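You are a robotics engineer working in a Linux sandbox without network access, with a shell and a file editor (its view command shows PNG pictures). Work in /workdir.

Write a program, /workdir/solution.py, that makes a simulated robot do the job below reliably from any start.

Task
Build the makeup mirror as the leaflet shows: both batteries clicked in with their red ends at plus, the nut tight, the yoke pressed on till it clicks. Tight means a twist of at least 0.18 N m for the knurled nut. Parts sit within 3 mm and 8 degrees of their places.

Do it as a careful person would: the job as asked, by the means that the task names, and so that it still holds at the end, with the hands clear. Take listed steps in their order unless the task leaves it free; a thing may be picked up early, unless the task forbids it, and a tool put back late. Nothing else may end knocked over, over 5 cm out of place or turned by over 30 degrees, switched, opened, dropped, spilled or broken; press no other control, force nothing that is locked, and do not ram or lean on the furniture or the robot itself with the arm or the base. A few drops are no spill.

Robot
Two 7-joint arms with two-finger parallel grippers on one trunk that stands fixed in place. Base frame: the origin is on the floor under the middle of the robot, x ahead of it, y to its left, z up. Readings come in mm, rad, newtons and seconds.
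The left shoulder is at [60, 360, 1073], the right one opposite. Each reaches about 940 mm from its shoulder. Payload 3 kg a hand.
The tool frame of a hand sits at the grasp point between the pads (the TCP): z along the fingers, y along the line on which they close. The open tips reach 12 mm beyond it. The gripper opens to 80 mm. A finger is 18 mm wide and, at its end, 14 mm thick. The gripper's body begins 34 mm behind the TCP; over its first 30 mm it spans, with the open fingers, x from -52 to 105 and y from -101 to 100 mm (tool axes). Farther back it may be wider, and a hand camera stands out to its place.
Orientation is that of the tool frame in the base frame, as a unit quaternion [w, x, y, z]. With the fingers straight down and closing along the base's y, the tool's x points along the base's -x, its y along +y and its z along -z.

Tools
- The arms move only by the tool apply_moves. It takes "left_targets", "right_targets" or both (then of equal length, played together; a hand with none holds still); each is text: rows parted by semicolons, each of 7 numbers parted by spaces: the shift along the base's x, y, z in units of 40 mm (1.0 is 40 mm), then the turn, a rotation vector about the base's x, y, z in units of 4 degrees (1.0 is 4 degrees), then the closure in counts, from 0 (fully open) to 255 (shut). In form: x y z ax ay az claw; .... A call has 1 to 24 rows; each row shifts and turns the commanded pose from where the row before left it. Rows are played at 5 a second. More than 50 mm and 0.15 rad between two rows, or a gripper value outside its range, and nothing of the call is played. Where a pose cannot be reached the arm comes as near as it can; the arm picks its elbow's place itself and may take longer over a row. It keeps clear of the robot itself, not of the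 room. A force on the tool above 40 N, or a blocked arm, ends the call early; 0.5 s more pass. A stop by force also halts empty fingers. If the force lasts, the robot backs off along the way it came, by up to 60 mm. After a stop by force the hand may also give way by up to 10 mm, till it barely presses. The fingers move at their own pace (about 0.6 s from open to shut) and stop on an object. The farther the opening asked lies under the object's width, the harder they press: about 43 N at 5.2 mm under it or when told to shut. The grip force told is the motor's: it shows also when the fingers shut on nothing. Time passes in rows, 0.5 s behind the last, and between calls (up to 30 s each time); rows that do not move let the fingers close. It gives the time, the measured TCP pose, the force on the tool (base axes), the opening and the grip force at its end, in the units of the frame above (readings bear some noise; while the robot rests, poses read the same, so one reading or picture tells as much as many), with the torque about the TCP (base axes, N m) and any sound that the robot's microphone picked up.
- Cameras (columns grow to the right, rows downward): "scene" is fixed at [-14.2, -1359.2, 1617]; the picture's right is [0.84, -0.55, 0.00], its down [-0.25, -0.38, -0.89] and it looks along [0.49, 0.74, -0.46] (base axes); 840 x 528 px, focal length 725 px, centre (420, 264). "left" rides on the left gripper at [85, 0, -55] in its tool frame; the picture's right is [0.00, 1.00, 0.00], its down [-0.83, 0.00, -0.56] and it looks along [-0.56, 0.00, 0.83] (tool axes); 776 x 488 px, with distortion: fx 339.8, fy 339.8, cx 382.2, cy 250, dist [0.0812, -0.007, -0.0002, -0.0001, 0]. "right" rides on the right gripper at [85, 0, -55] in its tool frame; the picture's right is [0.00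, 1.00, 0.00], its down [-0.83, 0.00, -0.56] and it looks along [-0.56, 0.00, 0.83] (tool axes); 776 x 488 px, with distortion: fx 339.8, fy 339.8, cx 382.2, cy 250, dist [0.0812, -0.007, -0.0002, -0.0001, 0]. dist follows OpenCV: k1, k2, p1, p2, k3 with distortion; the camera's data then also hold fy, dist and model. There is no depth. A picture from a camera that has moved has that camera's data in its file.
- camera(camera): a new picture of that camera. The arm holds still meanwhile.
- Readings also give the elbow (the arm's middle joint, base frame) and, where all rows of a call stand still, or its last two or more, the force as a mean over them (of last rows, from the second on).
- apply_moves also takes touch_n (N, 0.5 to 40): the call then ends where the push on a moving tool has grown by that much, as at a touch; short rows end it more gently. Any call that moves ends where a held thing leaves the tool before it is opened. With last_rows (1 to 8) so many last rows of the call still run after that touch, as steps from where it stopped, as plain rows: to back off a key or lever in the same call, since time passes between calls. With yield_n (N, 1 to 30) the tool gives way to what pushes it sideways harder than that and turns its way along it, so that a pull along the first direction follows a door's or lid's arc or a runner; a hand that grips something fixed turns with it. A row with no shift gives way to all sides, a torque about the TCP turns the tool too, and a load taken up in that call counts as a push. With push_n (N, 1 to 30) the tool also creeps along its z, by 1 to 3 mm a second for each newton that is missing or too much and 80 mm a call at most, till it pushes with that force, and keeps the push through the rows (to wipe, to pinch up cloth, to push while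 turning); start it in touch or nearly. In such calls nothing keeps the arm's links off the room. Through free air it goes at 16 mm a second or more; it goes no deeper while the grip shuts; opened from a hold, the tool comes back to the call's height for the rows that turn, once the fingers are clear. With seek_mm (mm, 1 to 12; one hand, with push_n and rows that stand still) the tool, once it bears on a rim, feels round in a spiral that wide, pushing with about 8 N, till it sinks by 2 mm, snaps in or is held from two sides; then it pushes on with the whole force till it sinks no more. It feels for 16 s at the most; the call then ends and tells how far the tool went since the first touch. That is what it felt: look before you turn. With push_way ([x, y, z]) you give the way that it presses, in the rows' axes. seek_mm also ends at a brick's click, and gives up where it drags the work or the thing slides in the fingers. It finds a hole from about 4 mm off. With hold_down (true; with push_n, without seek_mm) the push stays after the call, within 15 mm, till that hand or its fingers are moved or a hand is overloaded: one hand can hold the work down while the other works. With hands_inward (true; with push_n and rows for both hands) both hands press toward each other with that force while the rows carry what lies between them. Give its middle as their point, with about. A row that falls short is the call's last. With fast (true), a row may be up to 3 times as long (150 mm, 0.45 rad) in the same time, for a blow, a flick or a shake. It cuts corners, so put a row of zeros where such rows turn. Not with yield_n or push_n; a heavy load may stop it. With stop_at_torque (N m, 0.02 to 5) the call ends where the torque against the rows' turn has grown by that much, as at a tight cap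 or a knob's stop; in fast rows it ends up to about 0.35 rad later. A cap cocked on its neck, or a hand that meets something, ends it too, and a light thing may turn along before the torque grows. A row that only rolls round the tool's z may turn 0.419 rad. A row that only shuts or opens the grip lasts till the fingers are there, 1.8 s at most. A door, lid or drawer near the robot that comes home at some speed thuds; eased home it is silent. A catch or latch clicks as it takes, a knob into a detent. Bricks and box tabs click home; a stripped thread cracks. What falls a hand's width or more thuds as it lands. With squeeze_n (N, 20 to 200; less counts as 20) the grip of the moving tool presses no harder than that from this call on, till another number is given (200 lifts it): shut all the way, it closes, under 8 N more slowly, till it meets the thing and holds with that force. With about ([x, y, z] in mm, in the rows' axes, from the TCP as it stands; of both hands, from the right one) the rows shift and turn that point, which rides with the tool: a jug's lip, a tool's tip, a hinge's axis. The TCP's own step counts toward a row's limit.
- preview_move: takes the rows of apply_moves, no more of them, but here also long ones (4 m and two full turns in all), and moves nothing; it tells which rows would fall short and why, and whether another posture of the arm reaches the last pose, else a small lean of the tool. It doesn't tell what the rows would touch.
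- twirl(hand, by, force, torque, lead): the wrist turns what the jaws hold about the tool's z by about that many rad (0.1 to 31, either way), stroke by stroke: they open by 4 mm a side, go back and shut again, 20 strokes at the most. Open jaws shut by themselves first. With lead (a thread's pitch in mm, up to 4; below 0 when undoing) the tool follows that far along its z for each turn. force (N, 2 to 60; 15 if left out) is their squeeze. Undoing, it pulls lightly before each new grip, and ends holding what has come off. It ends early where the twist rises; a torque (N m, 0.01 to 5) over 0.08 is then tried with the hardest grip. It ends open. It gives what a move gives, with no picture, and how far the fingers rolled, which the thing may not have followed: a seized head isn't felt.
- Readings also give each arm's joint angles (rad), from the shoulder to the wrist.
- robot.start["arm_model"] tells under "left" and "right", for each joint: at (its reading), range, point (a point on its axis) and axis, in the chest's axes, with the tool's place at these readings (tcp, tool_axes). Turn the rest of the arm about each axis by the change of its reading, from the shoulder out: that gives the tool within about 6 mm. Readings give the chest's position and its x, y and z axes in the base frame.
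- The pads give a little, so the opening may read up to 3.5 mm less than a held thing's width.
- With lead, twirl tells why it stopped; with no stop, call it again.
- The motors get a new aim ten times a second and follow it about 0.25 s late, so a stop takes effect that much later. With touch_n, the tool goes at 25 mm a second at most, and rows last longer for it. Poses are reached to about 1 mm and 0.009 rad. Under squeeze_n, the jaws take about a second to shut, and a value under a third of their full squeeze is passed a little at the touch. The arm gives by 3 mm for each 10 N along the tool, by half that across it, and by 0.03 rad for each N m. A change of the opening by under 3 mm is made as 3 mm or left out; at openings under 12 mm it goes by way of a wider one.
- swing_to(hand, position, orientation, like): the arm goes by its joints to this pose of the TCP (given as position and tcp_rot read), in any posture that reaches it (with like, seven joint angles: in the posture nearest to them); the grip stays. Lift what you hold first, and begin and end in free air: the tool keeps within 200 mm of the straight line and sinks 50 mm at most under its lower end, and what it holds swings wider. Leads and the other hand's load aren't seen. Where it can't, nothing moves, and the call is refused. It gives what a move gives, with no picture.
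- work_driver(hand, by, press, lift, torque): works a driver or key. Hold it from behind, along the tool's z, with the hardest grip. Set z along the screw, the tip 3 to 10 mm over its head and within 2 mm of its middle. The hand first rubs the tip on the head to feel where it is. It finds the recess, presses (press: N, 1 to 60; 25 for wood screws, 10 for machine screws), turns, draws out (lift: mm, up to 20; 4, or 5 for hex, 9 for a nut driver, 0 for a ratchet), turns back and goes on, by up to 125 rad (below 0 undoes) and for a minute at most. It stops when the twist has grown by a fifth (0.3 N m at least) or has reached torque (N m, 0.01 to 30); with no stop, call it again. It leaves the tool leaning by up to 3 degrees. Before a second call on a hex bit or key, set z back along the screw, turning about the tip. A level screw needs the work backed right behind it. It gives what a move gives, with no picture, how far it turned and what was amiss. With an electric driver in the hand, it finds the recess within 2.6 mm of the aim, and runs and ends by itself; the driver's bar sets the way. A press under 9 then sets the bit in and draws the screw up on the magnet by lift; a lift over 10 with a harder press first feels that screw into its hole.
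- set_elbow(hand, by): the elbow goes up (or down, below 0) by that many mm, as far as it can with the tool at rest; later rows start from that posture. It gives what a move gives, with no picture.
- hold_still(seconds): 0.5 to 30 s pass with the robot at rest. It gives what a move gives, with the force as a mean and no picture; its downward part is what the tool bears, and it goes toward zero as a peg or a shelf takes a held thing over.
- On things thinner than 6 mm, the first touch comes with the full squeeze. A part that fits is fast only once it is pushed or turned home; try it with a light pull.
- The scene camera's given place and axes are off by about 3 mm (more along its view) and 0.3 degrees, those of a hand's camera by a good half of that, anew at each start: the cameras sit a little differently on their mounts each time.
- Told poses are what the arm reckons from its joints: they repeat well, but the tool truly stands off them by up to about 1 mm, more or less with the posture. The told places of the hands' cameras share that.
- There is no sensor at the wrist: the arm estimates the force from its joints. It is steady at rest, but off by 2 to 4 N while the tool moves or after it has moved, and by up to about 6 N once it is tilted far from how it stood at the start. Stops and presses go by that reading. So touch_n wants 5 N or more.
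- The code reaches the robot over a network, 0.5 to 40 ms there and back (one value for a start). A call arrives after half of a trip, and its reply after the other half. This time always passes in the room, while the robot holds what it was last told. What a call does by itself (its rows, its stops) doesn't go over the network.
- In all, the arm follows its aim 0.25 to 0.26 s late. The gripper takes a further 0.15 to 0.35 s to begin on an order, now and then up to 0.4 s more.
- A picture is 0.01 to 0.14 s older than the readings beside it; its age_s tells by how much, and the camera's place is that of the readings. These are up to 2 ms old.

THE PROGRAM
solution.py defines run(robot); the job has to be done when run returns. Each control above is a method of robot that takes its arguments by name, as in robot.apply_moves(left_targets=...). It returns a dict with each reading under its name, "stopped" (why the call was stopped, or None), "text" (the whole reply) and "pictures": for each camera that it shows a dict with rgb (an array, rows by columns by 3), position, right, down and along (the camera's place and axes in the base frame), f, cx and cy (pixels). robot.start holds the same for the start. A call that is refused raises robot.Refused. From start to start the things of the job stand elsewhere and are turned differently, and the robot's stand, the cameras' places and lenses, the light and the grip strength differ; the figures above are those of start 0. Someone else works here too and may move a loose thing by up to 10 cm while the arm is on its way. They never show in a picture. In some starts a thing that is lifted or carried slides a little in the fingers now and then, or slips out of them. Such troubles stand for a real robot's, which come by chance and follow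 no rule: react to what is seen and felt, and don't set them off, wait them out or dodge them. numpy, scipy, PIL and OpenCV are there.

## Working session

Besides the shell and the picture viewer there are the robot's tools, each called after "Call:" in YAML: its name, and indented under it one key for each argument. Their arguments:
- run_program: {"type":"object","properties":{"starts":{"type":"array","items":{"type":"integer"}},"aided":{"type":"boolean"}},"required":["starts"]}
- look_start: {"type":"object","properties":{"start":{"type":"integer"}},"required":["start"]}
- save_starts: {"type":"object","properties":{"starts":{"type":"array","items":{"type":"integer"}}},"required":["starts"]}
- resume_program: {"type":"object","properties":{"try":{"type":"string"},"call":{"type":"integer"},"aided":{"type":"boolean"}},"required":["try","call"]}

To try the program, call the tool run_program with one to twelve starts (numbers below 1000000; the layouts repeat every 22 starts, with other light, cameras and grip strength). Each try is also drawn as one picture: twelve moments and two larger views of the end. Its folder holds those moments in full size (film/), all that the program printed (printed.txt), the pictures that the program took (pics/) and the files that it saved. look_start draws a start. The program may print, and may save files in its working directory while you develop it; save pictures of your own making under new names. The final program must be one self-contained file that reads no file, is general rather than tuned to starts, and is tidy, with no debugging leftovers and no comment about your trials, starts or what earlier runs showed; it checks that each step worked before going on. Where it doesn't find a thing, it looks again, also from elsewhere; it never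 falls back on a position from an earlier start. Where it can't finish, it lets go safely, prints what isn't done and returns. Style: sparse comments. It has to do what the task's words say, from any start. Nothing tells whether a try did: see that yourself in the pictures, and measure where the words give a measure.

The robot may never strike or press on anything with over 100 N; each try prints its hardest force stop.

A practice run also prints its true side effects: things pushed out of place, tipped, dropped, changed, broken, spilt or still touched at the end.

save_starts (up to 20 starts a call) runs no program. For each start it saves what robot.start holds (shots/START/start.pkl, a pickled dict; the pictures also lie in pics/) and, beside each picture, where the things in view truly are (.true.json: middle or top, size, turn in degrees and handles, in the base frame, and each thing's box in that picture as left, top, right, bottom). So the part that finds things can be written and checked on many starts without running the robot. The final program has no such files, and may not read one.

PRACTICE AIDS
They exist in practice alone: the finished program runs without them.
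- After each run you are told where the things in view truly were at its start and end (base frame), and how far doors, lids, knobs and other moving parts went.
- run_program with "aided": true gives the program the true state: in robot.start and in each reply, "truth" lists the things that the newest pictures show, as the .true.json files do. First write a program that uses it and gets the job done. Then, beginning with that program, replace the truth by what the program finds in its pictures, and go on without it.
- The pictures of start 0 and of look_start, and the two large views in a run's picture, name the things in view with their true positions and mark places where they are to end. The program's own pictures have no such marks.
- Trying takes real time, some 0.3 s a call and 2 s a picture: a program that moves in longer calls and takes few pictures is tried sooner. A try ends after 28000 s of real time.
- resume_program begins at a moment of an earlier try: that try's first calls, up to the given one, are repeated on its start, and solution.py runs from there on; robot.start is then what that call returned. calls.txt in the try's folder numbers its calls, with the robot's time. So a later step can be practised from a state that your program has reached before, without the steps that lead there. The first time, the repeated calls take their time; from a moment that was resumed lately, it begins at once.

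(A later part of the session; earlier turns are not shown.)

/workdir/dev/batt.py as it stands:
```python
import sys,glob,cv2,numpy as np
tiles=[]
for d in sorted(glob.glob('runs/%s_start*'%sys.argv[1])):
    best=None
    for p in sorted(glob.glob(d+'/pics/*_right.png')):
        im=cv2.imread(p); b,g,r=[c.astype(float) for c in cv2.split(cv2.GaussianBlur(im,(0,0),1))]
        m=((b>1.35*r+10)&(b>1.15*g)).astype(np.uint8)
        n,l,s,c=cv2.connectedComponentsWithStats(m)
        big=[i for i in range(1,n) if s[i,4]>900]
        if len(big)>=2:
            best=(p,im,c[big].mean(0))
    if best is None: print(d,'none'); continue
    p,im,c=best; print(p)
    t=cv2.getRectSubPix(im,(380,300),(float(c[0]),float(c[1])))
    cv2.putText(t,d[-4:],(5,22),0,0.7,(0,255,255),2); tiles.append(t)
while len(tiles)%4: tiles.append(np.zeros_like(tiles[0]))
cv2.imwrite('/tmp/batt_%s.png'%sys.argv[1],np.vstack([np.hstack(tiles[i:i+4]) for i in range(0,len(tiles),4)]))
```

Call:
run_program:
  starts: [4001,4002,4003,4004,4005,4006,4007,4008,4009,4010,4011]

```text
start 4001: the program ran to its end; ended at 520 s after 393 calls; force stops 0; side effects: none; picture: runs/078_start4001/film.png
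truly, at the start (base frame, mm): mirror base middle [777.0, -179.0, 794.0], turned -93.0 degrees; battery cover middle [776.0, 5.0, 759.0], turned -39.0 degrees; column middle [749.0, 159.0, 752.0], turned -171.0 degrees; mirror head middle [775.0, -379.0, 813.0], turned -102.0 degrees; battery middle [590.0, 42.0, 755.0], turned -63.0 degrees; battery middle [629.0, 62.0, 755.0], turned 117.0 degrees; knurled nut middle [670.0, 221.0, 746.0], turned -30.0 degrees; yoke middle [573.0, -418.0, 797.0], turned -90.0 degrees; battery rest middle [609.0, 52.0, 746.0], turned -63.0 degrees; yoke rest middle [573.0, -418.0, 752.0], turned -90.0 degrees; mirror rest middle [775.0, -379.0, 779.0], turned -102.0 degrees
truly, at the end (base frame, mm): mirror base middle [759.0, -179.0, 794.0], turned -101.0 degrees; battery cover middle [759.0, -179.0, 775.0], turned -64.0 degrees; column middle [759.0, -179.0, 807.0], turned 74.0 degrees; mirror head middle [760.0, -179.0, 919.0], turned -100.0 degrees; knurled nut middle [759.0, -179.0, 826.0], turned -67.0 degrees; yoke middle [759.0, -179.0, 880.0], turned -100.0 degrees; yoke rest middle [572.0, -418.0, 752.0], turned -93.0 degrees
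The mirror is built.

start 4002: the program ran to its end; ended at 472 s after 318 calls; force stops 0; side effects: none; picture: runs/078_start4002/film.png
truly, at the start (base frame, mm): mirror base middle [704.0, -151.0, 794.0], turned -80.0 degrees; battery cover middle [631.0, 263.0, 759.0], turned -31.0 degrees; column middle [730.0, 2.0, 752.0], turned -144.0 degrees; mirror head middle [816.0, -497.0, 813.0], turned -88.0 degrees; battery middle [608.0, 49.0, 755.0], turned -112.0 degrees; battery middle [649.0, 32.0, 755.0], turned 68.0 degrees; knurled nut middle [779.0, 102.0, 746.0], turned -126.0 degrees; yoke middle [651.0, -500.0, 797.0], turned -59.0 degrees; yoke rest middle [651.0, -500.0, 752.0], turned -59.0 degrees; battery rest middle [628.0, 41.0, 746.0], turned -112.0 degrees; mirror rest middle [816.0, -497.0, 779.0], turned -88.0 degrees
truly, at the end (base frame, mm): mirror base middle [707.0, -150.0, 794.0], turned -94.0 degrees; battery cover middle [708.0, -150.0, 775.0], turned -109.0 degrees; column middle [707.0, -150.0, 807.0], turned -164.0 degrees; mirror head middle [707.0, -150.0, 919.0], turned -94.0 degrees; battery middle [734.0, -152.0, 767.0], turned -95.0 degrees; battery middle [680.0, -148.0, 767.0], turned -94.0 degrees; knurled nut middle [707.0, -150.0, 826.0], turned 114.0 degrees; yoke middle [707.0, -150.0, 880.0], turned -94.0 degrees; yoke rest middle [651.0, -499.0, 752.0], turned -66.0 degrees
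the cover: the cover is not where it was
The mirror is built.

start 4003: the program ran to its end; ended at 516 s after 336 calls; force stops 0; side effects: none; picture: runs/078_start4003/film.png
truly, at the start (base frame, mm): mirror base middle [733.0, -159.0, 794.0], turned 57.0 degrees; battery cover middle [718.0, 243.0, 759.0], turned 43.0 degrees; column middle [535.0, 231.0, 752.0], turned 47.0 degrees; mirror head middle [750.0, -467.0, 813.0], turned -80.0 degrees; battery middle [671.0, 82.0, 755.0], turned -105.0 degrees; battery middle [714.0, 70.0, 755.0], turned 75.0 degrees; knurled nut middle [546.0, 159.0, 746.0], turned -25.0 degrees; yoke middle [618.0, -383.0, 797.0], turned -73.0 degrees; yoke rest middle [618.0, -383.0, 752.0], turned -73.0 degrees; battery rest middle [693.0, 76.0, 746.0], turned -105.0 degrees
truly, at the end (base frame, mm): mirror base middle [728.0, -164.0, 794.0], turned 50.0 degrees; battery cover middle [728.0, -164.0, 775.0], turned -100.0 degrees; column middle [728.0, -163.0, 807.0], turned 5.0 degrees; mirror head middle [728.0, -164.0, 919.0], turned 50.0 degrees; battery middle [749.0, -181.0, 767.0], turned 51.0 degrees; battery middle [707.0, -147.0, 767.0], turned 50.0 degrees; knurled nut middle [728.0, -164.0, 826.0], turned -79.0 degrees; yoke middle [728.0, -164.0, 880.0], turned -130.0 degrees; yoke rest middle [618.0, -382.0, 752.0], turned -77.0 degrees; mirror rest middle [750.0, -467.0, 779.0], turned -80.0 degrees
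the cover: stopped in row 6 (right hand): the held thing left the tool
The mirror is built.

start 4004: the program ran to its end; ended at 579 s after 628 calls; force stops 0; side effects: none; picture: runs/078_start4004/film.png
truly, at the start (base frame, mm): mirror base middle [769.0, -129.0, 794.0], turned 3.0 degrees; battery cover middle [863.0, 87.0, 759.0], turned 119.0 degrees; column middle [647.0, -167.0, 752.0], turned -60.0 degrees; mirror head middle [913.0, -521.0, 813.0], turned -76.0 degrees; battery middle [648.0, 5.0, 755.0], turned -93.0 degrees; battery middle [692.0, 3.0, 755.0], turned 87.0 degrees; knurled nut middle [702.0, 102.0, 746.0], turned 33.0 degrees; yoke middle [637.0, -433.0, 797.0], turned -58.0 degrees; yoke rest middle [637.0, -433.0, 752.0], turned -58.0 degrees; battery rest middle [670.0, 4.0, 746.0], turned -93.0 degrees
truly, at the end (base frame, mm): mirror base middle [771.0, -129.0, 794.0], turned -26.0 degrees; battery cover middle [771.0, -129.0, 775.0], turned 125.0 degrees; column middle [771.0, -128.0, 807.0], turned -86.0 degrees; mirror head middle [771.0, -129.0, 919.0], turned -25.0 degrees; knurled nut middle [771.0, -129.0, 826.0], turned -34.0 degrees; yoke middle [771.0, -129.0, 880.0], turned -25.0 degrees; yoke rest middle [637.0, -433.0, 752.0], turned -62.0 degrees
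The mirror is built.

start 4005: the program ran to its end; ended at 495 s after 353 calls; force stops 0; side effects: none; picture: runs/078_start4005/film.png
truly, at the start (base frame, mm): mirror base middle [669.0, -235.0, 794.0], turned -49.0 degrees; battery cover middle [739.0, -45.0, 759.0], turned 89.0 degrees; column middle [512.0, -134.0, 752.0], turned 14.0 degrees; mirror head middle [798.0, -518.0, 813.0], turned -57.0 degrees; battery middle [575.0, -55.0, 755.0], turned -98.0 degrees; battery middle [619.0, -61.0, 755.0], turned 82.0 degrees; knurled nut middle [547.0, 40.0, 746.0], turned -175.0 degrees; yoke middle [644.0, -562.0, 797.0], turned -73.0 degrees; battery rest middle [597.0, -58.0, 746.0], turned -98.0 degrees; mirror rest middle [798.0, -518.0, 779.0], turned -57.0 degrees; yoke rest middle [644.0, -562.0, 752.0], turned -73.0 degrees
truly, at the end (base frame, mm): mirror base middle [670.0, -234.0, 794.0], turned -69.0 degrees; battery cover middle [669.0, -234.0, 775.0], turned -10.0 degrees; column middle [670.0, -234.0, 807.0], turned -25.0 degrees; mirror head middle [670.0, -233.0, 919.0], turned -67.0 degrees; battery middle [645.0, -244.0, 767.0], turned -68.0 degrees; battery middle [695.0, -224.0, 767.0], turned -69.0 degrees; knurled nut middle [670.0, -234.0, 826.0], turned 128.0 degrees; yoke middle [670.0, -234.0, 880.0], turned -67.0 degrees; yoke rest middle [643.0, -562.0, 752.0], turned -75.0 degrees
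the mirror head: stopped in row 4 (right hand): the held thing left the tool
The mirror is built.

start 4006: the program ran to its end; ended at 499 s after 323 calls; force stops 0; side effects: none; picture: runs/078_start4006/film.png
truly, at the start (base frame, mm): mirror base middle [740.0, -76.0, 794.0], turned -114.0 degrees; battery cover middle [643.0, 217.0, 759.0], turned 168.0 degrees; column middle [597.0, -88.0, 752.0], turned -48.0 degrees; mirror head middle [770.0, -533.0, 813.0], turned -81.0 degrees; battery middle [485.0, 14.0, 755.0], turned -94.0 degrees; battery middle [529.0, 10.0, 755.0], turned 86.0 degrees; knurled nut middle [756.0, 86.0, 746.0], turned 45.0 degrees; yoke middle [582.0, -342.0, 797.0], turned -100.0 degrees; yoke rest middle [582.0, -342.0, 752.0], turned -100.0 degrees
truly, at the end (base frame, mm): mirror base middle [737.0, -76.0, 794.0], turned -116.0 degrees; battery cover middle [737.0, -76.0, 775.0], turned 52.0 degrees; column middle [737.0, -76.0, 807.0], turned -60.0 degrees; mirror head middle [737.0, -76.0, 919.0], turned 64.0 degrees; battery middle [761.0, -88.0, 767.0], turned -117.0 degrees; battery middle [713.0, -64.0, 767.0], turned -116.0 degrees; knurled nut middle [737.0, -76.0, 826.0], turned -36.0 degrees; yoke middle [737.0, -76.0, 880.0], turned -117.0 degrees; yoke rest middle [582.0, -342.0, 752.0], turned -104.0 degrees
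The mirror is built.

start 4007: the program ran to its end; ended at 625 s after 478 calls; force stops 0; side effects: none; picture: runs/078_start4007/film.png
truly, at the start (base frame, mm): mirror base middle [674.0, -212.0, 794.0], turned -101.0 degrees; battery cover middle [723.0, 16.0, 759.0], turned -101.0 degrees; column middle [566.0, -121.0, 752.0], turned 26.0 degrees; mirror head middle [774.0, -492.0, 813.0], turned -81.0 degrees; battery middle [552.0, -18.0, 755.0], turned -90.0 degrees; battery middle [596.0, -18.0, 755.0], turned 90.0 degrees; knurled nut middle [590.0, 173.0, 746.0], turned -120.0 degrees; yoke middle [596.0, -417.0, 797.0], turned -103.0 degrees; battery rest middle [574.0, -18.0, 746.0], turned -90.0 degrees; yoke rest middle [596.0, -417.0, 752.0], turned -103.0 degrees
truly, at the end (base frame, mm): mirror base middle [676.0, -212.0, 794.0], turned -106.0 degrees; battery cover middle [677.0, -213.0, 775.0], turned -176.0 degrees; column middle [676.0, -212.0, 807.0], turned 81.0 degrees; mirror head middle [677.0, -212.0, 919.0], turned -102.0 degrees; battery middle [702.0, -219.0, 767.0], turned -107.0 degrees; battery middle [651.0, -205.0, 767.0], turned -106.0 degrees; knurled nut middle [676.0, -212.0, 826.0], turned -161.0 degrees; yoke middle [676.0, -212.0, 880.0], turned -102.0 degrees; yoke rest middle [596.0, -417.0, 752.0], turned -107.0 degrees
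the column: stopped in row 5 (right hand): the held thing left the tool
the column: the column is not where it was
the column: stopped in row 7 (right hand): the held thing left the tool
the column: the column is not where it was
The mirror is built.

start 4008: the program ran to its end; ended at 516 s after 374 calls; force stops 0; side effects: none; picture: runs/078_start4008/film.png
truly, at the start (base frame, mm): mirror base middle [767.0, -265.0, 794.0], turned -167.0 degrees; battery cover middle [770.0, 29.0, 759.0], turned -105.0 degrees; column middle [610.0, -154.0, 752.0], turned -73.0 degrees; mirror head middle [787.0, -490.0, 813.0], turned -59.0 degrees; battery middle [578.0, 16.0, 755.0], turned -103.0 degrees; battery middle [621.0, 5.0, 755.0], turned 77.0 degrees; knurled nut middle [738.0, 306.0, 746.0], turned -164.0 degrees; yoke middle [613.0, -415.0, 797.0], turned -116.0 degrees; yoke rest middle [613.0, -415.0, 752.0], turned -116.0 degrees; battery rest middle [600.0, 10.0, 746.0], turned -103.0 degrees; mirror rest middle [787.0, -490.0, 779.0], turned -59.0 degrees
truly, at the end (base frame, mm): mirror base middle [770.0, -265.0, 794.0], turned -172.0 degrees; battery cover middle [770.0, -264.0, 775.0], turned -97.0 degrees; column middle [770.0, -265.0, 807.0], turned -98.0 degrees; mirror head middle [770.0, -265.0, 919.0], turned 8.0 degrees; knurled nut middle [770.0, -265.0, 826.0], turned 127.0 degrees; yoke middle [770.0, -265.0, 880.0], turned -171.0 degrees; yoke rest middle [613.0, -415.0, 752.0], turned -117.0 degrees
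the nut: stopped in row 9 (right hand): the held thing left the tool
The mirror is built.

start 4009: the program ran to its end; ended at 536 s after 370 calls; force stops 0; side effects: none; picture: runs/078_start4009/film.png
truly, at the start (base frame, mm): mirror base middle [666.0, -227.0, 794.0], turned -177.0 degrees; battery cover middle [837.0, -140.0, 759.0], turned -176.0 degrees; column middle [763.0, -1.0, 752.0], turned 67.0 degrees; mirror head middle [953.0, -515.0, 813.0], turned -89.0 degrees; battery middle [596.0, -61.0, 755.0], turned -86.0 degrees; battery middle [640.0, -57.0, 755.0], turned 94.0 degrees; knurled nut middle [753.0, 88.0, 746.0], turned -50.0 degrees; yoke middle [733.0, -456.0, 797.0], turned -106.0 degrees; yoke rest middle [733.0, -456.0, 752.0], turned -106.0 degrees; battery rest middle [618.0, -59.0, 746.0], turned -86.0 degrees; mirror rest middle [953.0, -515.0, 779.0], turned -89.0 degrees
truly, at the end (base frame, mm): mirror base middle [666.0, -225.0, 794.0], turned 174.0 degrees; battery cover middle [666.0, -224.0, 775.0], turned 134.0 degrees; column middle [667.0, -225.0, 807.0], turned -29.0 degrees; mirror head middle [666.0, -225.0, 919.0], turned 175.0 degrees; battery middle [664.0, -252.0, 767.0], turned 174.0 degrees; battery middle [669.0, -198.0, 767.0], turned 175.0 degrees; knurled nut middle [666.0, -225.0, 826.0], turned 160.0 degrees; yoke middle [666.0, -225.0, 880.0], turned -4.0 degrees; yoke rest middle [733.0, -456.0, 752.0], turned -110.0 degrees
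the cover: the cover is not where it was
The mirror is built.

start 4010: the program ran to its end; ended at 562 s after 396 calls; force stops 0; side effects: none; picture: runs/078_start4010/film.png
truly, at the start (base frame, mm): mirror base middle [791.0, -170.0, 794.0], turned 149.0 degrees; battery cover middle [853.0, 37.0, 759.0], turned 128.0 degrees; column middle [664.0, 167.0, 752.0], turned -121.0 degrees; mirror head middle [960.0, -403.0, 813.0], turned -62.0 degrees; battery middle [620.0, 74.0, 755.0], turned -82.0 degrees; battery middle [664.0, 81.0, 755.0], turned 98.0 degrees; knurled nut middle [654.0, 258.0, 746.0], turned -157.0 degrees; yoke middle [625.0, -434.0, 797.0], turned -86.0 degrees; battery rest middle [642.0, 78.0, 746.0], turned -82.0 degrees; yoke rest middle [625.0, -434.0, 752.0], turned -86.0 degrees
truly, at the end (base frame, mm): mirror base middle [784.0, -169.0, 794.0], turned 151.0 degrees; battery cover middle [784.0, -170.0, 775.0], turned 159.0 degrees; column middle [784.0, -169.0, 807.0], turned 120.0 degrees; mirror head middle [784.0, -169.0, 919.0], turned -29.0 degrees; battery middle [771.0, -193.0, 767.0], turned 150.0 degrees; battery middle [797.0, -146.0, 767.0], turned 151.0 degrees; knurled nut middle [784.0, -169.0, 826.0], turned 81.0 degrees; yoke middle [784.0, -169.0, 880.0], turned -28.0 degrees; yoke rest middle [625.0, -434.0, 752.0], turned -88.0 degrees
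The mirror is built.

start 4011: the program ran to its end; ended at 433 s after 301 calls; force stops 0; side effects: none; picture: runs/078_start4011/film.png
truly, at the start (base frame, mm): mirror base middle [783.0, -191.0, 794.0], turned -130.0 degrees; battery cover middle [680.0, 264.0, 759.0], turned 67.0 degrees; column middle [785.0, 50.0, 752.0], turned 140.0 degrees; mirror head middle [837.0, -406.0, 813.0], turned -68.0 degrees; battery middle [663.0, 19.0, 755.0], turned -53.0 degrees; battery middle [698.0, 45.0, 755.0], turned 127.0 degrees; knurled nut middle [548.0, 128.0, 746.0], turned 151.0 degrees; yoke middle [582.0, -273.0, 797.0], turned -78.0 degrees; yoke rest middle [582.0, -273.0, 752.0], turned -78.0 degrees; battery rest middle [680.0, 32.0, 746.0], turned -53.0 degrees
truly, at the end (base frame, mm): mirror base middle [784.0, -190.0, 794.0], turned -152.0 degrees; battery cover middle [785.0, -189.0, 775.0], turned -58.0 degrees; column middle [784.0, -189.0, 807.0], turned 44.0 degrees; mirror head middle [785.0, -190.0, 919.0], turned 29.0 degrees; battery middle [797.0, -214.0, 767.0], turned -151.0 degrees; battery middle [772.0, -166.0, 767.0], turned -151.0 degrees; knurled nut middle [784.0, -190.0, 826.0], turned 73.0 degrees; yoke middle [784.0, -190.0, 880.0], turned -151.0 degrees; yoke rest middle [582.0, -273.0, 752.0], turned -81.0 degrees
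The mirror is built.
```

```bash
cd /workdir && cmp solution.py dev/final_v11.py && echo same && python3 dev/batt.py 078; ls -la /tmp/batt_078.png
```

```text
same
runs/078_start4001/pics/133_right.png
runs/078_start4002/pics/091_right.png
runs/078_start4003/pics/097_right.png
runs/078_start4004/pics/028_right.png
runs/078_start4005/pics/121_right.png
runs/078_start4006/pics/095_right.png
runs/078_start4007/pics/090_right.png
runs/078_start4008/pics/091_right.png
runs/078_start4009/pics/091_right.png
runs/078_start4010/pics/119_right.png
runs/078_start4011/pics/092_right.png
-rw-r--r-- 1 agent agent 1583190 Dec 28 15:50 /tmp/batt_078.png
```

View /tmp/batt_078.png

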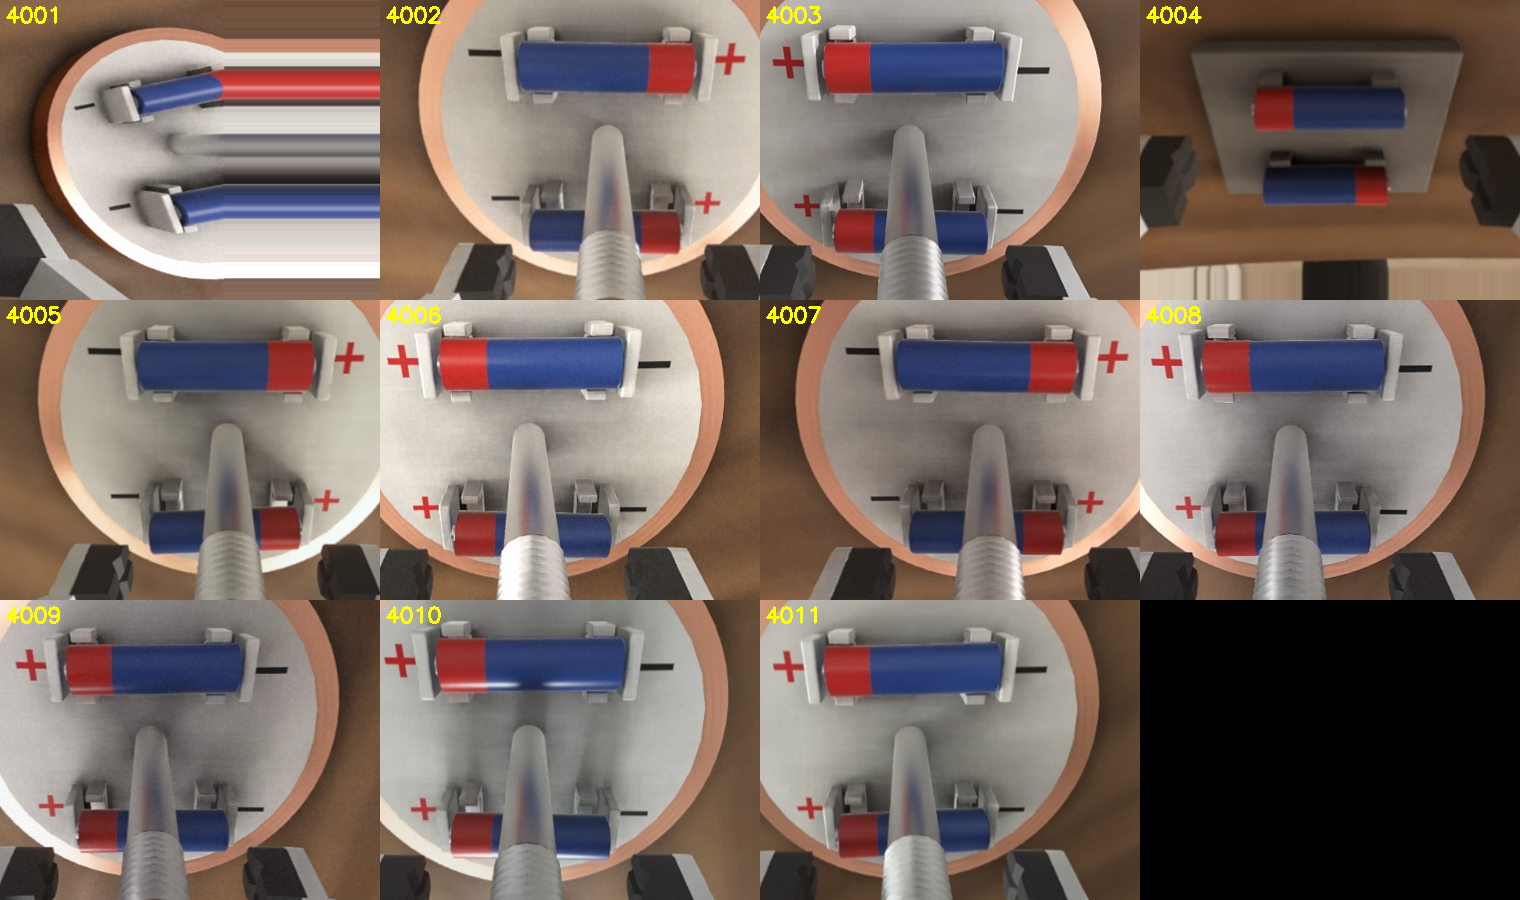

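```bash
cd /workdir && cat dev/batt.py; for s in 4001 4004 4008; do echo "== $s"; cat runs/078_start$s/printed.txt | head -40; done
```

```text
import sys,glob,cv2,numpy as np
tiles=[]
for d in sorted(glob.glob('runs/%s_start*'%sys.argv[1])):
    best=None
    for p in sorted(glob.glob(d+'/pics/*_right.png')):
        im=cv2.imread(p); b,g,r=[c.astype(float) for c in cv2.split(cv2.GaussianBlur(im,(0,0),1))]
        m=((b>1.35*r+10)&(b>1.15*g)).astype(np.uint8)
        n,l,s,c=cv2.connectedComponentsWithStats(m)
        big=[i for i in range(1,n) if s[i,4]>900]
        if len(big)>=2:
            best=(p,im,c[big].mean(0))
    if best is None: print(d,'none'); continue
    p,im,c=best; print(p)
    t=cv2.getRectSubPix(im,(380,300),(float(c[0]),float(c[1])))
    cv2.putText(t,d[-4:],(5,22),0,0.7,(0,255,255),2); tiles.append(t)
while len(tiles)%4: tiles.append(np.zeros_like(tiles[0]))
cv2.imwrite('/tmp/batt_%s.png'%sys.argv[1],np.vstack([np.hstack(tiles[i:i+4]) for i in range(0,len(tiles),4)]))
== 4001
The mirror is built.
== 4004
The mirror is built.
== 4008
the nut: stopped in row 9 (right hand): the held thing left the tool
The mirror is built.
```

```bash
cd /workdir && python3 - <<'E'
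import glob,cv2,numpy as np
rows=[]
for s in (4001,4004):
    d='runs/078_start%d'%s
    c=[]
    for p in sorted(glob.glob(d+'/pics/*_right.png')+glob.glob(d+'/pics/*_left.png')):
        im=cv2.imread(p); b,g,r=[x.astype(float) for x in cv2.split(cv2.GaussianBlur(im,(0,0),1))]
        m=((b>1.2*r+5)&(b>1.1*g)).astype(np.uint8)
        n,l,st,ce=cv2.connectedComponentsWithStats(m)
        big=[i for i in range(1,n) if st[i,4]>300]
        if len(big)>=2: c.append((p,[int(st[i,4]) for i in big],ce[big].mean(0).round()))
    for x in c: print(x)
E
```

```text
('runs/078_start4001/pics/000_left.png', [817, 563], array([182., 114.]))
('runs/078_start4001/pics/000_right.png', [669, 588], array([657.,  82.]))
('runs/078_start4001/pics/002_left.png', [536, 440], array([288., 225.]))
('runs/078_start4001/pics/007_right.png', [596, 554], array([557., 223.]))
('runs/078_start4001/pics/052_right.png', [2652, 1954], array([380., 280.]))
('runs/078_start4001/pics/055_right.png', [4844, 3442], array([384., 361.]))
('runs/078_start4001/pics/069_right.png', [623, 3297], array([397., 382.]))
('runs/078_start4001/pics/109_right.png', [6026, 469, 3147], array([366., 307.]))
('runs/078_start4001/pics/120_right.png', [6690, 2178], array([343., 251.]))
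('runs/078_start4001/pics/127_right.png', [3131, 929], array([356., 200.]))
('runs/078_start4001/pics/133_right.png', [2223, 1480], array([740., 296.]))
('runs/078_start4004/pics/000_left.png', [463, 374], array([187., 232.]))
('runs/078_start4004/pics/002_left.png', [444, 381], array([251., 276.]))
('runs/078_start4004/pics/007_right.png', [390, 375], array([505., 276.]))
('runs/078_start4004/pics/013_right.png', [1557, 1270], array([634., 133.]))
('runs/078_start4004/pics/026_right.png', [2381, 1652], array([384., 280.]))
('runs/078_start4004/pics/028_right.png', [4367, 2954], array([386., 363.]))
('runs/078_start4004/pics/042_right.png', [2490, 516, 303], array([468., 395.]))
('runs/078_start4004/pics/087_right.png', [5240, 2279, 386], array([369., 307.]))
('runs/078_start4004/pics/098_right.png', [5810, 1699], array([346., 249.]))
('runs/078_start4004/pics/105_right.png', [2833, 795], array([357., 204.]))
('runs/078_start4004/pics/133_left.png', [580, 1943], array([753.,  84.]))
```

```bash
cd /workdir && python3 - <<'E'
import cv2,numpy as np
a=cv2.imread('runs/078_start4001/pics/120_right.png'); b=cv2.imread('runs/078_start4004/pics/098_right.png')
cv2.imwrite('/tmp/two.png',np.hstack([a[60:420,130:600],b[60:420,130:600]]))
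E
```

```text
(no output)
```

View /tmp/two.png

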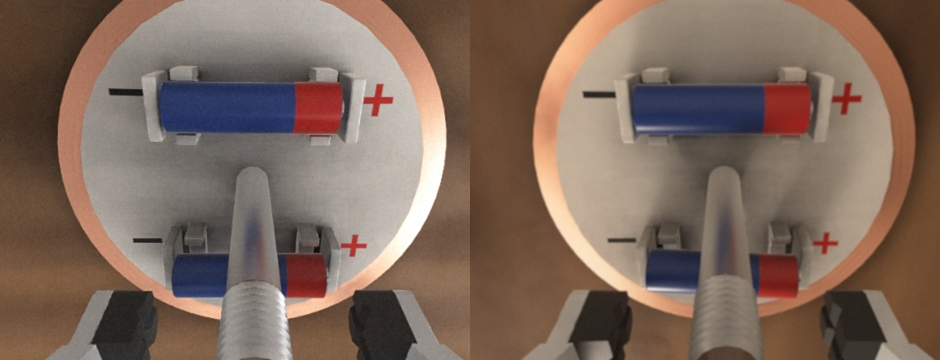

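Call:
run_program:
  starts: [4012,4013,4014,4015,4016,4017,4018,4019,4020,4021,4022]

```text
start 4012: the program ran to its end; ended at 468 s after 337 calls; force stops 0; side effects: none; picture: runs/079_start4012/film.png
truly, at the start (base frame, mm): mirror base middle [692.0, -198.0, 794.0], turned 173.0 degrees; battery cover middle [755.0, 148.0, 759.0], turned 139.0 degrees; column middle [738.0, -12.0, 752.0], turned -43.0 degrees; mirror head middle [838.0, -478.0, 813.0], turned -123.0 degrees; battery middle [527.0, 0.0, 755.0], turned -106.0 degrees; battery middle [570.0, -12.0, 755.0], turned 74.0 degrees; knurled nut middle [677.0, 328.0, 746.0], turned 160.0 degrees; yoke middle [633.0, -388.0, 797.0], turned -59.0 degrees; yoke rest middle [633.0, -388.0, 752.0], turned -59.0 degrees; battery rest middle [548.0, -6.0, 746.0], turned -106.0 degrees
truly, at the end (base frame, mm): mirror base middle [693.0, -199.0, 794.0], turned 159.0 degrees; battery cover middle [694.0, -199.0, 775.0], turned 134.0 degrees; column middle [693.0, -198.0, 807.0], turned -65.0 degrees; mirror head middle [693.0, -199.0, 919.0], turned -20.0 degrees; knurled nut middle [693.0, -199.0, 826.0], turned 80.0 degrees; yoke middle [693.0, -199.0, 880.0], turned -20.0 degrees; yoke rest middle [633.0, -389.0, 752.0], turned -63.0 degrees
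The mirror is built.

start 4013: the program ran to its end; ended at 582 s after 404 calls; force stops 0; side effects: none; picture: runs/079_start4013/film.png
truly, at the start (base frame, mm): mirror base middle [770.0, 76.0, 794.0], turned -2.0 degrees; battery cover middle [753.0, 308.0, 759.0], turned -115.0 degrees; column middle [672.0, -52.0, 752.0], turned -177.0 degrees; mirror head middle [730.0, -387.0, 813.0], turned -94.0 degrees; battery middle [555.0, 45.0, 755.0], turned -78.0 degrees; battery middle [598.0, 54.0, 755.0], turned 102.0 degrees; knurled nut middle [594.0, 298.0, 746.0], turned 47.0 degrees; yoke middle [586.0, -416.0, 797.0], turned -89.0 degrees; battery rest middle [576.0, 50.0, 746.0], turned -78.0 degrees; yoke rest middle [586.0, -416.0, 752.0], turned -89.0 degrees
truly, at the end (base frame, mm): mirror base middle [720.0, 26.0, 794.0], turned 16.0 degrees; battery cover middle [721.0, 25.0, 775.0], turned -37.0 degrees; column middle [720.0, 26.0, 807.0], turned -176.0 degrees; mirror head middle [719.0, 26.0, 919.0], turned 16.0 degrees; battery middle [728.0, 0.0, 767.0], turned 17.0 degrees; battery middle [712.0, 51.0, 767.0], turned 16.0 degrees; knurled nut middle [720.0, 26.0, 826.0], turned -27.0 degrees; yoke middle [720.0, 26.0, 880.0], turned -164.0 degrees; yoke rest middle [586.0, -416.0, 752.0], turned -93.0 degrees; mirror rest middle [730.0, -387.0, 779.0], turned -94.0 degrees
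The mirror is built.

start 4014: the program ran to its end; ended at 484 s after 352 calls; force stops 0; side effects: none; picture: runs/079_start4014/film.png
truly, at the start (base frame, mm): mirror base middle [738.0, -208.0, 794.0], turned 2.0 degrees; battery cover middle [781.0, 87.0, 759.0], turned 95.0 degrees; column middle [643.0, -235.0, 752.0], turned 101.0 degrees; mirror head middle [847.0, -400.0, 813.0], turned -98.0 degrees; battery middle [571.0, 15.0, 755.0], turned -94.0 degrees; battery middle [615.0, 12.0, 755.0], turned 86.0 degrees; knurled nut middle [667.0, 197.0, 746.0], turned 63.0 degrees; yoke middle [610.0, -363.0, 797.0], turned -118.0 degrees; yoke rest middle [610.0, -363.0, 752.0], turned -118.0 degrees; battery rest middle [593.0, 14.0, 746.0], turned -94.0 degrees; mirror rest middle [847.0, -400.0, 779.0], turned -98.0 degrees
truly, at the end (base frame, mm): mirror base middle [740.0, -208.0, 794.0], turned 0.0 degrees; battery cover middle [740.0, -208.0, 775.0], turned 125.0 degrees; column middle [740.0, -207.0, 807.0], turned 99.0 degrees; mirror head middle [740.0, -208.0, 919.0], turned 2.0 degrees; battery middle [740.0, -181.0, 767.0], turned -1.0 degrees; battery middle [740.0, -235.0, 767.0], turned 1.0 degrees; knurled nut middle [740.0, -208.0, 826.0], turned -99.0 degrees; yoke middle [740.0, -208.0, 880.0], turned -179.0 degrees; yoke rest middle [609.0, -363.0, 752.0], turned -122.0 degrees
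the first battery: stopped in row 22 (right hand): the held thing left the tool
The mirror is built.

start 4015: the program ran to its end; ended at 434 s after 300 calls; force stops 0; side effects: none; picture: runs/079_start4015/film.png
truly, at the start (base frame, mm): mirror base middle [691.0, -214.0, 794.0], turned -147.0 degrees; battery cover middle [500.0, -159.0, 759.0], turned 17.0 degrees; column middle [675.0, 206.0, 752.0], turned 72.0 degrees; mirror head middle [704.0, -482.0, 813.0], turned -88.0 degrees; battery middle [586.0, 112.0, 755.0], turned -106.0 degrees; battery middle [629.0, 101.0, 755.0], turned 74.0 degrees; knurled nut middle [576.0, 224.0, 746.0], turned -29.0 degrees; yoke middle [542.0, -436.0, 797.0], turned -104.0 degrees; battery rest middle [607.0, 106.0, 746.0], turned -106.0 degrees; yoke rest middle [542.0, -436.0, 752.0], turned -104.0 degrees
truly, at the end (base frame, mm): mirror base middle [694.0, -213.0, 794.0], turned -150.0 degrees; battery cover middle [694.0, -213.0, 775.0], turned 49.0 degrees; column middle [694.0, -213.0, 807.0], turned -3.0 degrees; mirror head middle [693.0, -213.0, 919.0], turned 32.0 degrees; battery middle [707.0, -236.0, 767.0], turned -149.0 degrees; battery middle [680.0, -190.0, 767.0], turned -149.0 degrees; knurled nut middle [694.0, -213.0, 826.0], turned -84.0 degrees; yoke middle [694.0, -213.0, 880.0], turned -148.0 degrees; yoke rest middle [542.0, -436.0, 752.0], turned -107.0 degrees; mirror rest middle [704.0, -482.0, 779.0], turned -88.0 degrees
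The mirror is built.

start 4016: the program ran to its end; ended at 474 s after 331 calls; force stops 0; side effects: none; picture: runs/079_start4016/film.png
truly, at the start (base frame, mm): mirror base middle [698.0, -190.0, 794.0], turned -177.0 degrees; battery cover middle [699.0, 260.0, 759.0], turned -6.0 degrees; column middle [637.0, -59.0, 752.0], turned -178.0 degrees; mirror head middle [695.0, -435.0, 813.0], turned -62.0 degrees; battery middle [629.0, 99.0, 755.0], turned -119.0 degrees; battery middle [667.0, 78.0, 755.0], turned 61.0 degrees; knurled nut middle [525.0, 221.0, 746.0], turned 68.0 degrees; yoke middle [525.0, -286.0, 797.0], turned -98.0 degrees; yoke rest middle [525.0, -286.0, 752.0], turned -98.0 degrees; battery rest middle [648.0, 89.0, 746.0], turned -119.0 degrees
truly, at the end (base frame, mm): mirror base middle [699.0, -189.0, 794.0], turned -180.0 degrees; battery cover middle [700.0, -189.0, 775.0], turned -125.0 degrees; column middle [699.0, -189.0, 807.0], turned 171.0 degrees; mirror head middle [699.0, -189.0, 919.0], turned 1.0 degrees; battery middle [700.0, -216.0, 767.0], turned -179.0 degrees; battery middle [699.0, -162.0, 767.0], turned -179.0 degrees; knurled nut middle [699.0, -189.0, 826.0], turned 9.0 degrees; yoke middle [699.0, -189.0, 880.0], turned -178.0 degrees; mirror rest middle [695.0, -436.0, 779.0], turned -62.0 degrees; yoke rest middle [526.0, -286.0, 752.0], turned -102.0 degrees
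the mirror head: stopped in row 5 (right hand): the held thing left the tool
The mirror is built.

start 4017: the program ran to its end; ended at 582 s after 434 calls; force stops 0; side effects: none; picture: runs/079_start4017/film.png
truly, at the start (base frame, mm): mirror base middle [781.0, -97.0, 794.0], turned -90.0 degrees; battery cover middle [860.0, 74.0, 759.0], turned 101.0 degrees; column middle [631.0, 170.0, 752.0], turned -17.0 degrees; mirror head middle [842.0, -460.0, 813.0], turned -58.0 degrees; battery middle [633.0, 33.0, 755.0], turned -62.0 degrees; battery middle [672.0, 53.0, 755.0], turned 118.0 degrees; knurled nut middle [678.0, 314.0, 746.0], turned -11.0 degrees; yoke middle [627.0, -371.0, 797.0], turned -58.0 degrees; battery rest middle [653.0, 43.0, 746.0], turned -62.0 degrees; yoke rest middle [627.0, -371.0, 752.0], turned -58.0 degrees
truly, at the end (base frame, mm): mirror base middle [767.0, -128.0, 794.0], turned -130.0 degrees; battery cover middle [767.0, -127.0, 775.0], turned 137.0 degrees; column middle [767.0, -128.0, 807.0], turned -42.0 degrees; mirror head middle [767.0, -129.0, 919.0], turned -130.0 degrees; knurled nut middle [767.0, -128.0, 826.0], turned -127.0 degrees; yoke middle [767.0, -128.0, 880.0], turned -130.0 degrees; yoke rest middle [627.0, -371.0, 752.0], turned -63.0 degrees
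readying the base: the base is not where it was
The mirror is built.

start 4018: the program ran to its end; ended at 452 s after 297 calls; force stops 0; side effects: none; picture: runs/079_start4018/film.png
truly, at the start (base frame, mm): mirror base middle [772.0, -267.0, 794.0], turned 180.0 degrees; battery cover middle [603.0, -152.0, 759.0], turned -88.0 degrees; column middle [784.0, -86.0, 752.0], turned 49.0 degrees; mirror head middle [831.0, -477.0, 813.0], turned -90.0 degrees; battery middle [693.0, 65.0, 755.0], turned -126.0 degrees; battery middle [729.0, 39.0, 755.0], turned 54.0 degrees; knurled nut middle [562.0, 210.0, 746.0], turned 111.0 degrees; yoke middle [629.0, -481.0, 797.0], turned -60.0 degrees; battery rest middle [711.0, 52.0, 746.0], turned -126.0 degrees; mirror leaflet middle [931.0, 174.0, 873.0], turned -104.0 degrees; yoke rest middle [629.0, -481.0, 752.0], turned -60.0 degrees; mirror rest middle [831.0, -477.0, 779.0], turned -90.0 degrees
truly, at the end (base frame, mm): mirror base middle [772.0, -267.0, 794.0], turned 177.0 degrees; battery cover middle [772.0, -266.0, 775.0], turned 104.0 degrees; column middle [772.0, -266.0, 807.0], turned 31.0 degrees; mirror head middle [772.0, -266.0, 919.0], turned -1.0 degrees; battery middle [770.0, -294.0, 767.0], turned 176.0 degrees; battery middle [773.0, -240.0, 767.0], turned 178.0 degrees; knurled nut middle [772.0, -267.0, 826.0], turned 67.0 degrees; yoke middle [772.0, -267.0, 880.0], turned -1.0 degrees; yoke rest middle [629.0, -481.0, 752.0], turned -64.0 degrees
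The mirror is built.

start 4019: the program ran to its end; ended at 485 s after 341 calls; force stops 0; side effects: none; picture: runs/079_start4019/film.png
truly, at the start (base frame, mm): mirror base middle [641.0, -152.0, 794.0], turned -47.0 degrees; battery cover middle [662.0, 231.0, 759.0], turned -174.0 degrees; column middle [655.0, 125.0, 752.0], turned 28.0 degrees; mirror head middle [774.0, -482.0, 813.0], turned -65.0 degrees; battery middle [530.0, 31.0, 755.0], turned -79.0 degrees; battery middle [573.0, 39.0, 755.0], turned 101.0 degrees; knurled nut middle [535.0, 229.0, 746.0], turned 130.0 degrees; yoke middle [609.0, -336.0, 797.0], turned -109.0 degrees; yoke rest middle [609.0, -336.0, 752.0], turned -109.0 degrees; battery rest middle [552.0, 35.0, 746.0], turned -79.0 degrees
truly, at the end (base frame, mm): mirror base middle [632.0, -120.0, 794.0], turned -60.0 degrees; battery cover middle [632.0, -119.0, 775.0], turned 52.0 degrees; column middle [632.0, -119.0, 807.0], turned -1.0 degrees; mirror head middle [632.0, -121.0, 919.0], turned -59.0 degrees; battery middle [656.0, -106.0, 767.0], turned -61.0 degrees; battery middle [609.0, -134.0, 767.0], turned -60.0 degrees; knurled nut middle [632.0, -120.0, 826.0], turned 76.0 degrees; yoke middle [632.0, -120.0, 880.0], turned -59.0 degrees; yoke rest middle [609.0, -336.0, 752.0], turned -111.0 degrees
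The mirror is built.

start 4020: the program ran to its end; ended at 555 s after 393 calls; force stops 0; side effects: none; picture: runs/079_start4020/film.png
truly, at the start (base frame, mm): mirror base middle [803.0, -191.0, 794.0], turned -25.0 degrees; battery cover middle [805.0, 113.0, 759.0], turned 173.0 degrees; column middle [594.0, -128.0, 752.0], turned 48.0 degrees; mirror head middle [883.0, -429.0, 813.0], turned -120.0 degrees; battery middle [648.0, 1.0, 755.0], turned -81.0 degrees; battery middle [692.0, 8.0, 755.0], turned 99.0 degrees; knurled nut middle [693.0, 161.0, 746.0], turned 55.0 degrees; yoke middle [696.0, -512.0, 797.0], turned -107.0 degrees; battery rest middle [670.0, 5.0, 746.0], turned -81.0 degrees
truly, at the end (base frame, mm): mirror base middle [793.0, -201.0, 794.0], turned -18.0 degrees; battery cover middle [793.0, -201.0, 775.0], turned -136.0 degrees; column middle [794.0, -200.0, 807.0], turned 44.0 degrees; mirror head middle [794.0, -201.0, 919.0], turned 164.0 degrees; knurled nut middle [793.0, -201.0, 826.0], turned 2.0 degrees; yoke middle [793.0, -201.0, 880.0], turned -16.0 degrees; yoke rest middle [696.0, -511.0, 752.0], turned -109.0 degrees
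the column: the column is not where it was
The mirror is built.

start 4021: the program ran to its end; ended at 533 s after 411 calls; force stops 0; side effects: none; picture: runs/079_start4021/film.png
truly, at the start (base frame, mm): mirror base middle [808.0, -117.0, 794.0], turned -160.0 degrees; battery cover middle [803.0, 77.0, 759.0], turned 129.0 degrees; column middle [684.0, 318.0, 752.0], turned 145.0 degrees; mirror head middle [894.0, -333.0, 813.0], turned -116.0 degrees; battery middle [611.0, 38.0, 755.0], turned -67.0 degrees; battery middle [652.0, 55.0, 755.0], turned 113.0 degrees; knurled nut middle [736.0, 288.0, 746.0], turned 11.0 degrees; yoke middle [615.0, -342.0, 797.0], turned -104.0 degrees; battery rest middle [631.0, 47.0, 746.0], turned -67.0 degrees; yoke rest middle [615.0, -342.0, 752.0], turned -104.0 degrees
truly, at the end (base frame, mm): mirror base middle [789.0, -116.0, 794.0], turned -165.0 degrees; battery cover middle [788.0, -117.0, 775.0], turned 160.0 degrees; column middle [788.0, -116.0, 807.0], turned 101.0 degrees; mirror head middle [788.0, -117.0, 919.0], turned -166.0 degrees; knurled nut middle [789.0, -116.0, 826.0], turned -48.0 degrees; yoke middle [789.0, -116.0, 880.0], turned -166.0 degrees; yoke rest middle [615.0, -342.0, 752.0], turned -106.0 degrees
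The mirror is built.

start 4022: the program ran to its end; ended at 509 s after 368 calls; force stops 0; side effects: none; picture: runs/079_start4022/film.png
truly, at the start (base frame, mm): mirror base middle [715.0, -262.0, 794.0], turned -121.0 degrees; battery cover middle [728.0, 106.0, 759.0], turned 170.0 degrees; column middle [622.0, 82.0, 752.0], turned 12.0 degrees; mirror head middle [841.0, -520.0, 813.0], turned -79.0 degrees; battery middle [679.0, -38.0, 755.0], turned -126.0 degrees; battery middle [715.0, -64.0, 755.0], turned 54.0 degrees; knurled nut middle [621.0, 222.0, 746.0], turned 83.0 degrees; yoke middle [667.0, -481.0, 797.0], turned -88.0 degrees; battery rest middle [697.0, -51.0, 746.0], turned -126.0 degrees
truly, at the end (base frame, mm): mirror base middle [717.0, -261.0, 794.0], turned -130.0 degrees; battery cover middle [716.0, -260.0, 775.0], turned 134.0 degrees; column middle [717.0, -261.0, 807.0], turned -29.0 degrees; mirror head middle [717.0, -261.0, 919.0], turned -128.0 degrees; battery middle [696.0, -244.0, 767.0], turned -129.0 degrees; battery middle [738.0, -278.0, 767.0], turned -130.0 degrees; knurled nut middle [717.0, -261.0, 826.0], turned 13.0 degrees; yoke middle [717.0, -261.0, 880.0], turned -128.0 degrees; yoke rest middle [666.0, -482.0, 752.0], turned -89.0 degrees
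the nut: stopped in row 8 (right hand): the held thing left the tool
The mirror is built.
```

```bash
cd /workdir && cmp solution.py dev/final_v11.py && echo same && python3 - <<'E'
import glob,cv2,numpy as np
tiles=[]
for d in sorted(glob.glob('runs/079_start*')):
    best=None
    for p in sorted(glob.glob(d+'/pics/*_right.png')+glob.glob(d+'/pics/*_left.png')):
        im=cv2.imread(p); b,g,r=[x.astype(float) for x in cv2.split(cv2.GaussianBlur(im,(0,0),1))]
        m=((b>1.2*r+5)&(b>1.1*g)).astype(np.uint8)
        n,l,st,ce=cv2.connectedComponentsWithStats(m)
        big=[i for i in range(1,n) if st[i,4]>300]
        if len(big)>=2 and st[big,4].max()>4800:
            c=ce[big].mean(0)
            if 250<c[0]<520 and c[1]<330: best=(p,im,c)
    if best is None: print(d,'none'); continue
    p,im,c=best; print(p)
    t=cv2.getRectSubPix(im,(380,300),(380.,float(c[1])))
    cv2.putText(t,d[-4:],(5,22),0,0.7,(0,255,255),2); tiles.append(t)
while len(tiles)%4: tiles.append(np.zeros_like(tiles[0]))
cv2.imwrite('/tmp/batt_079.png',np.vstack([np.hstack(tiles[i:i+4]) for i in range(0,len(tiles),4)]))
E
for d in runs/079_start*; do echo "== $d"; cat $d/printed.txt; grep -ci "thud" $d/calls.txt; done; ls runs/079_start4014; head -5 runs/079_start4014/calls.txt | cut -c1-220
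```

```text
same
runs/079_start4012/pics/090_right.png
runs/079_start4013/pics/137_right.png
runs/079_start4014/pics/131_right.png
runs/079_start4015/pics/089_right.png
runs/079_start4016/pics/094_right.png
runs/079_start4017/pics/149_right.png
runs/079_start4018/pics/093_right.png
runs/079_start4019/pics/119_right.png
runs/079_start4020/pics/127_right.png
runs/079_start4021/pics/119_right.png
runs/079_start4022/pics/090_right.png
== runs/079_start4012
The mirror is built.
0
== runs/079_start4013
The mirror is built.
0
== runs/079_start4014
the first battery: stopped in row 22 (right hand): the held thing left the tool
The mirror is built.
0
== runs/079_start4015
The mirror is built.
0
== runs/079_start4016
the mirror head: stopped in row 5 (right hand): the held thing left the tool
The mirror is built.
0
== runs/079_start4017
readying the base: the base is not where it was
The mirror is built.
0
== runs/079_start4018
The mirror is built.
0
== runs/079_start4019
The mirror is built.
0
== runs/079_start4020
the column: the column is not where it was
The mirror is built.
0
== runs/079_start4021
The mirror is built.
0
== runs/079_start4022
the nut: stopped in row 8 (right hand): the held thing left the tool
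The mirror is built.
0
calls.txt
film
film.png
pics
printed.txt
solution.py
1 1.6 s apply_moves
2 1.6 s camera
3 1.6 s preview_move
4 5.2 s apply_moves
5 7.3 s apply_moves
```

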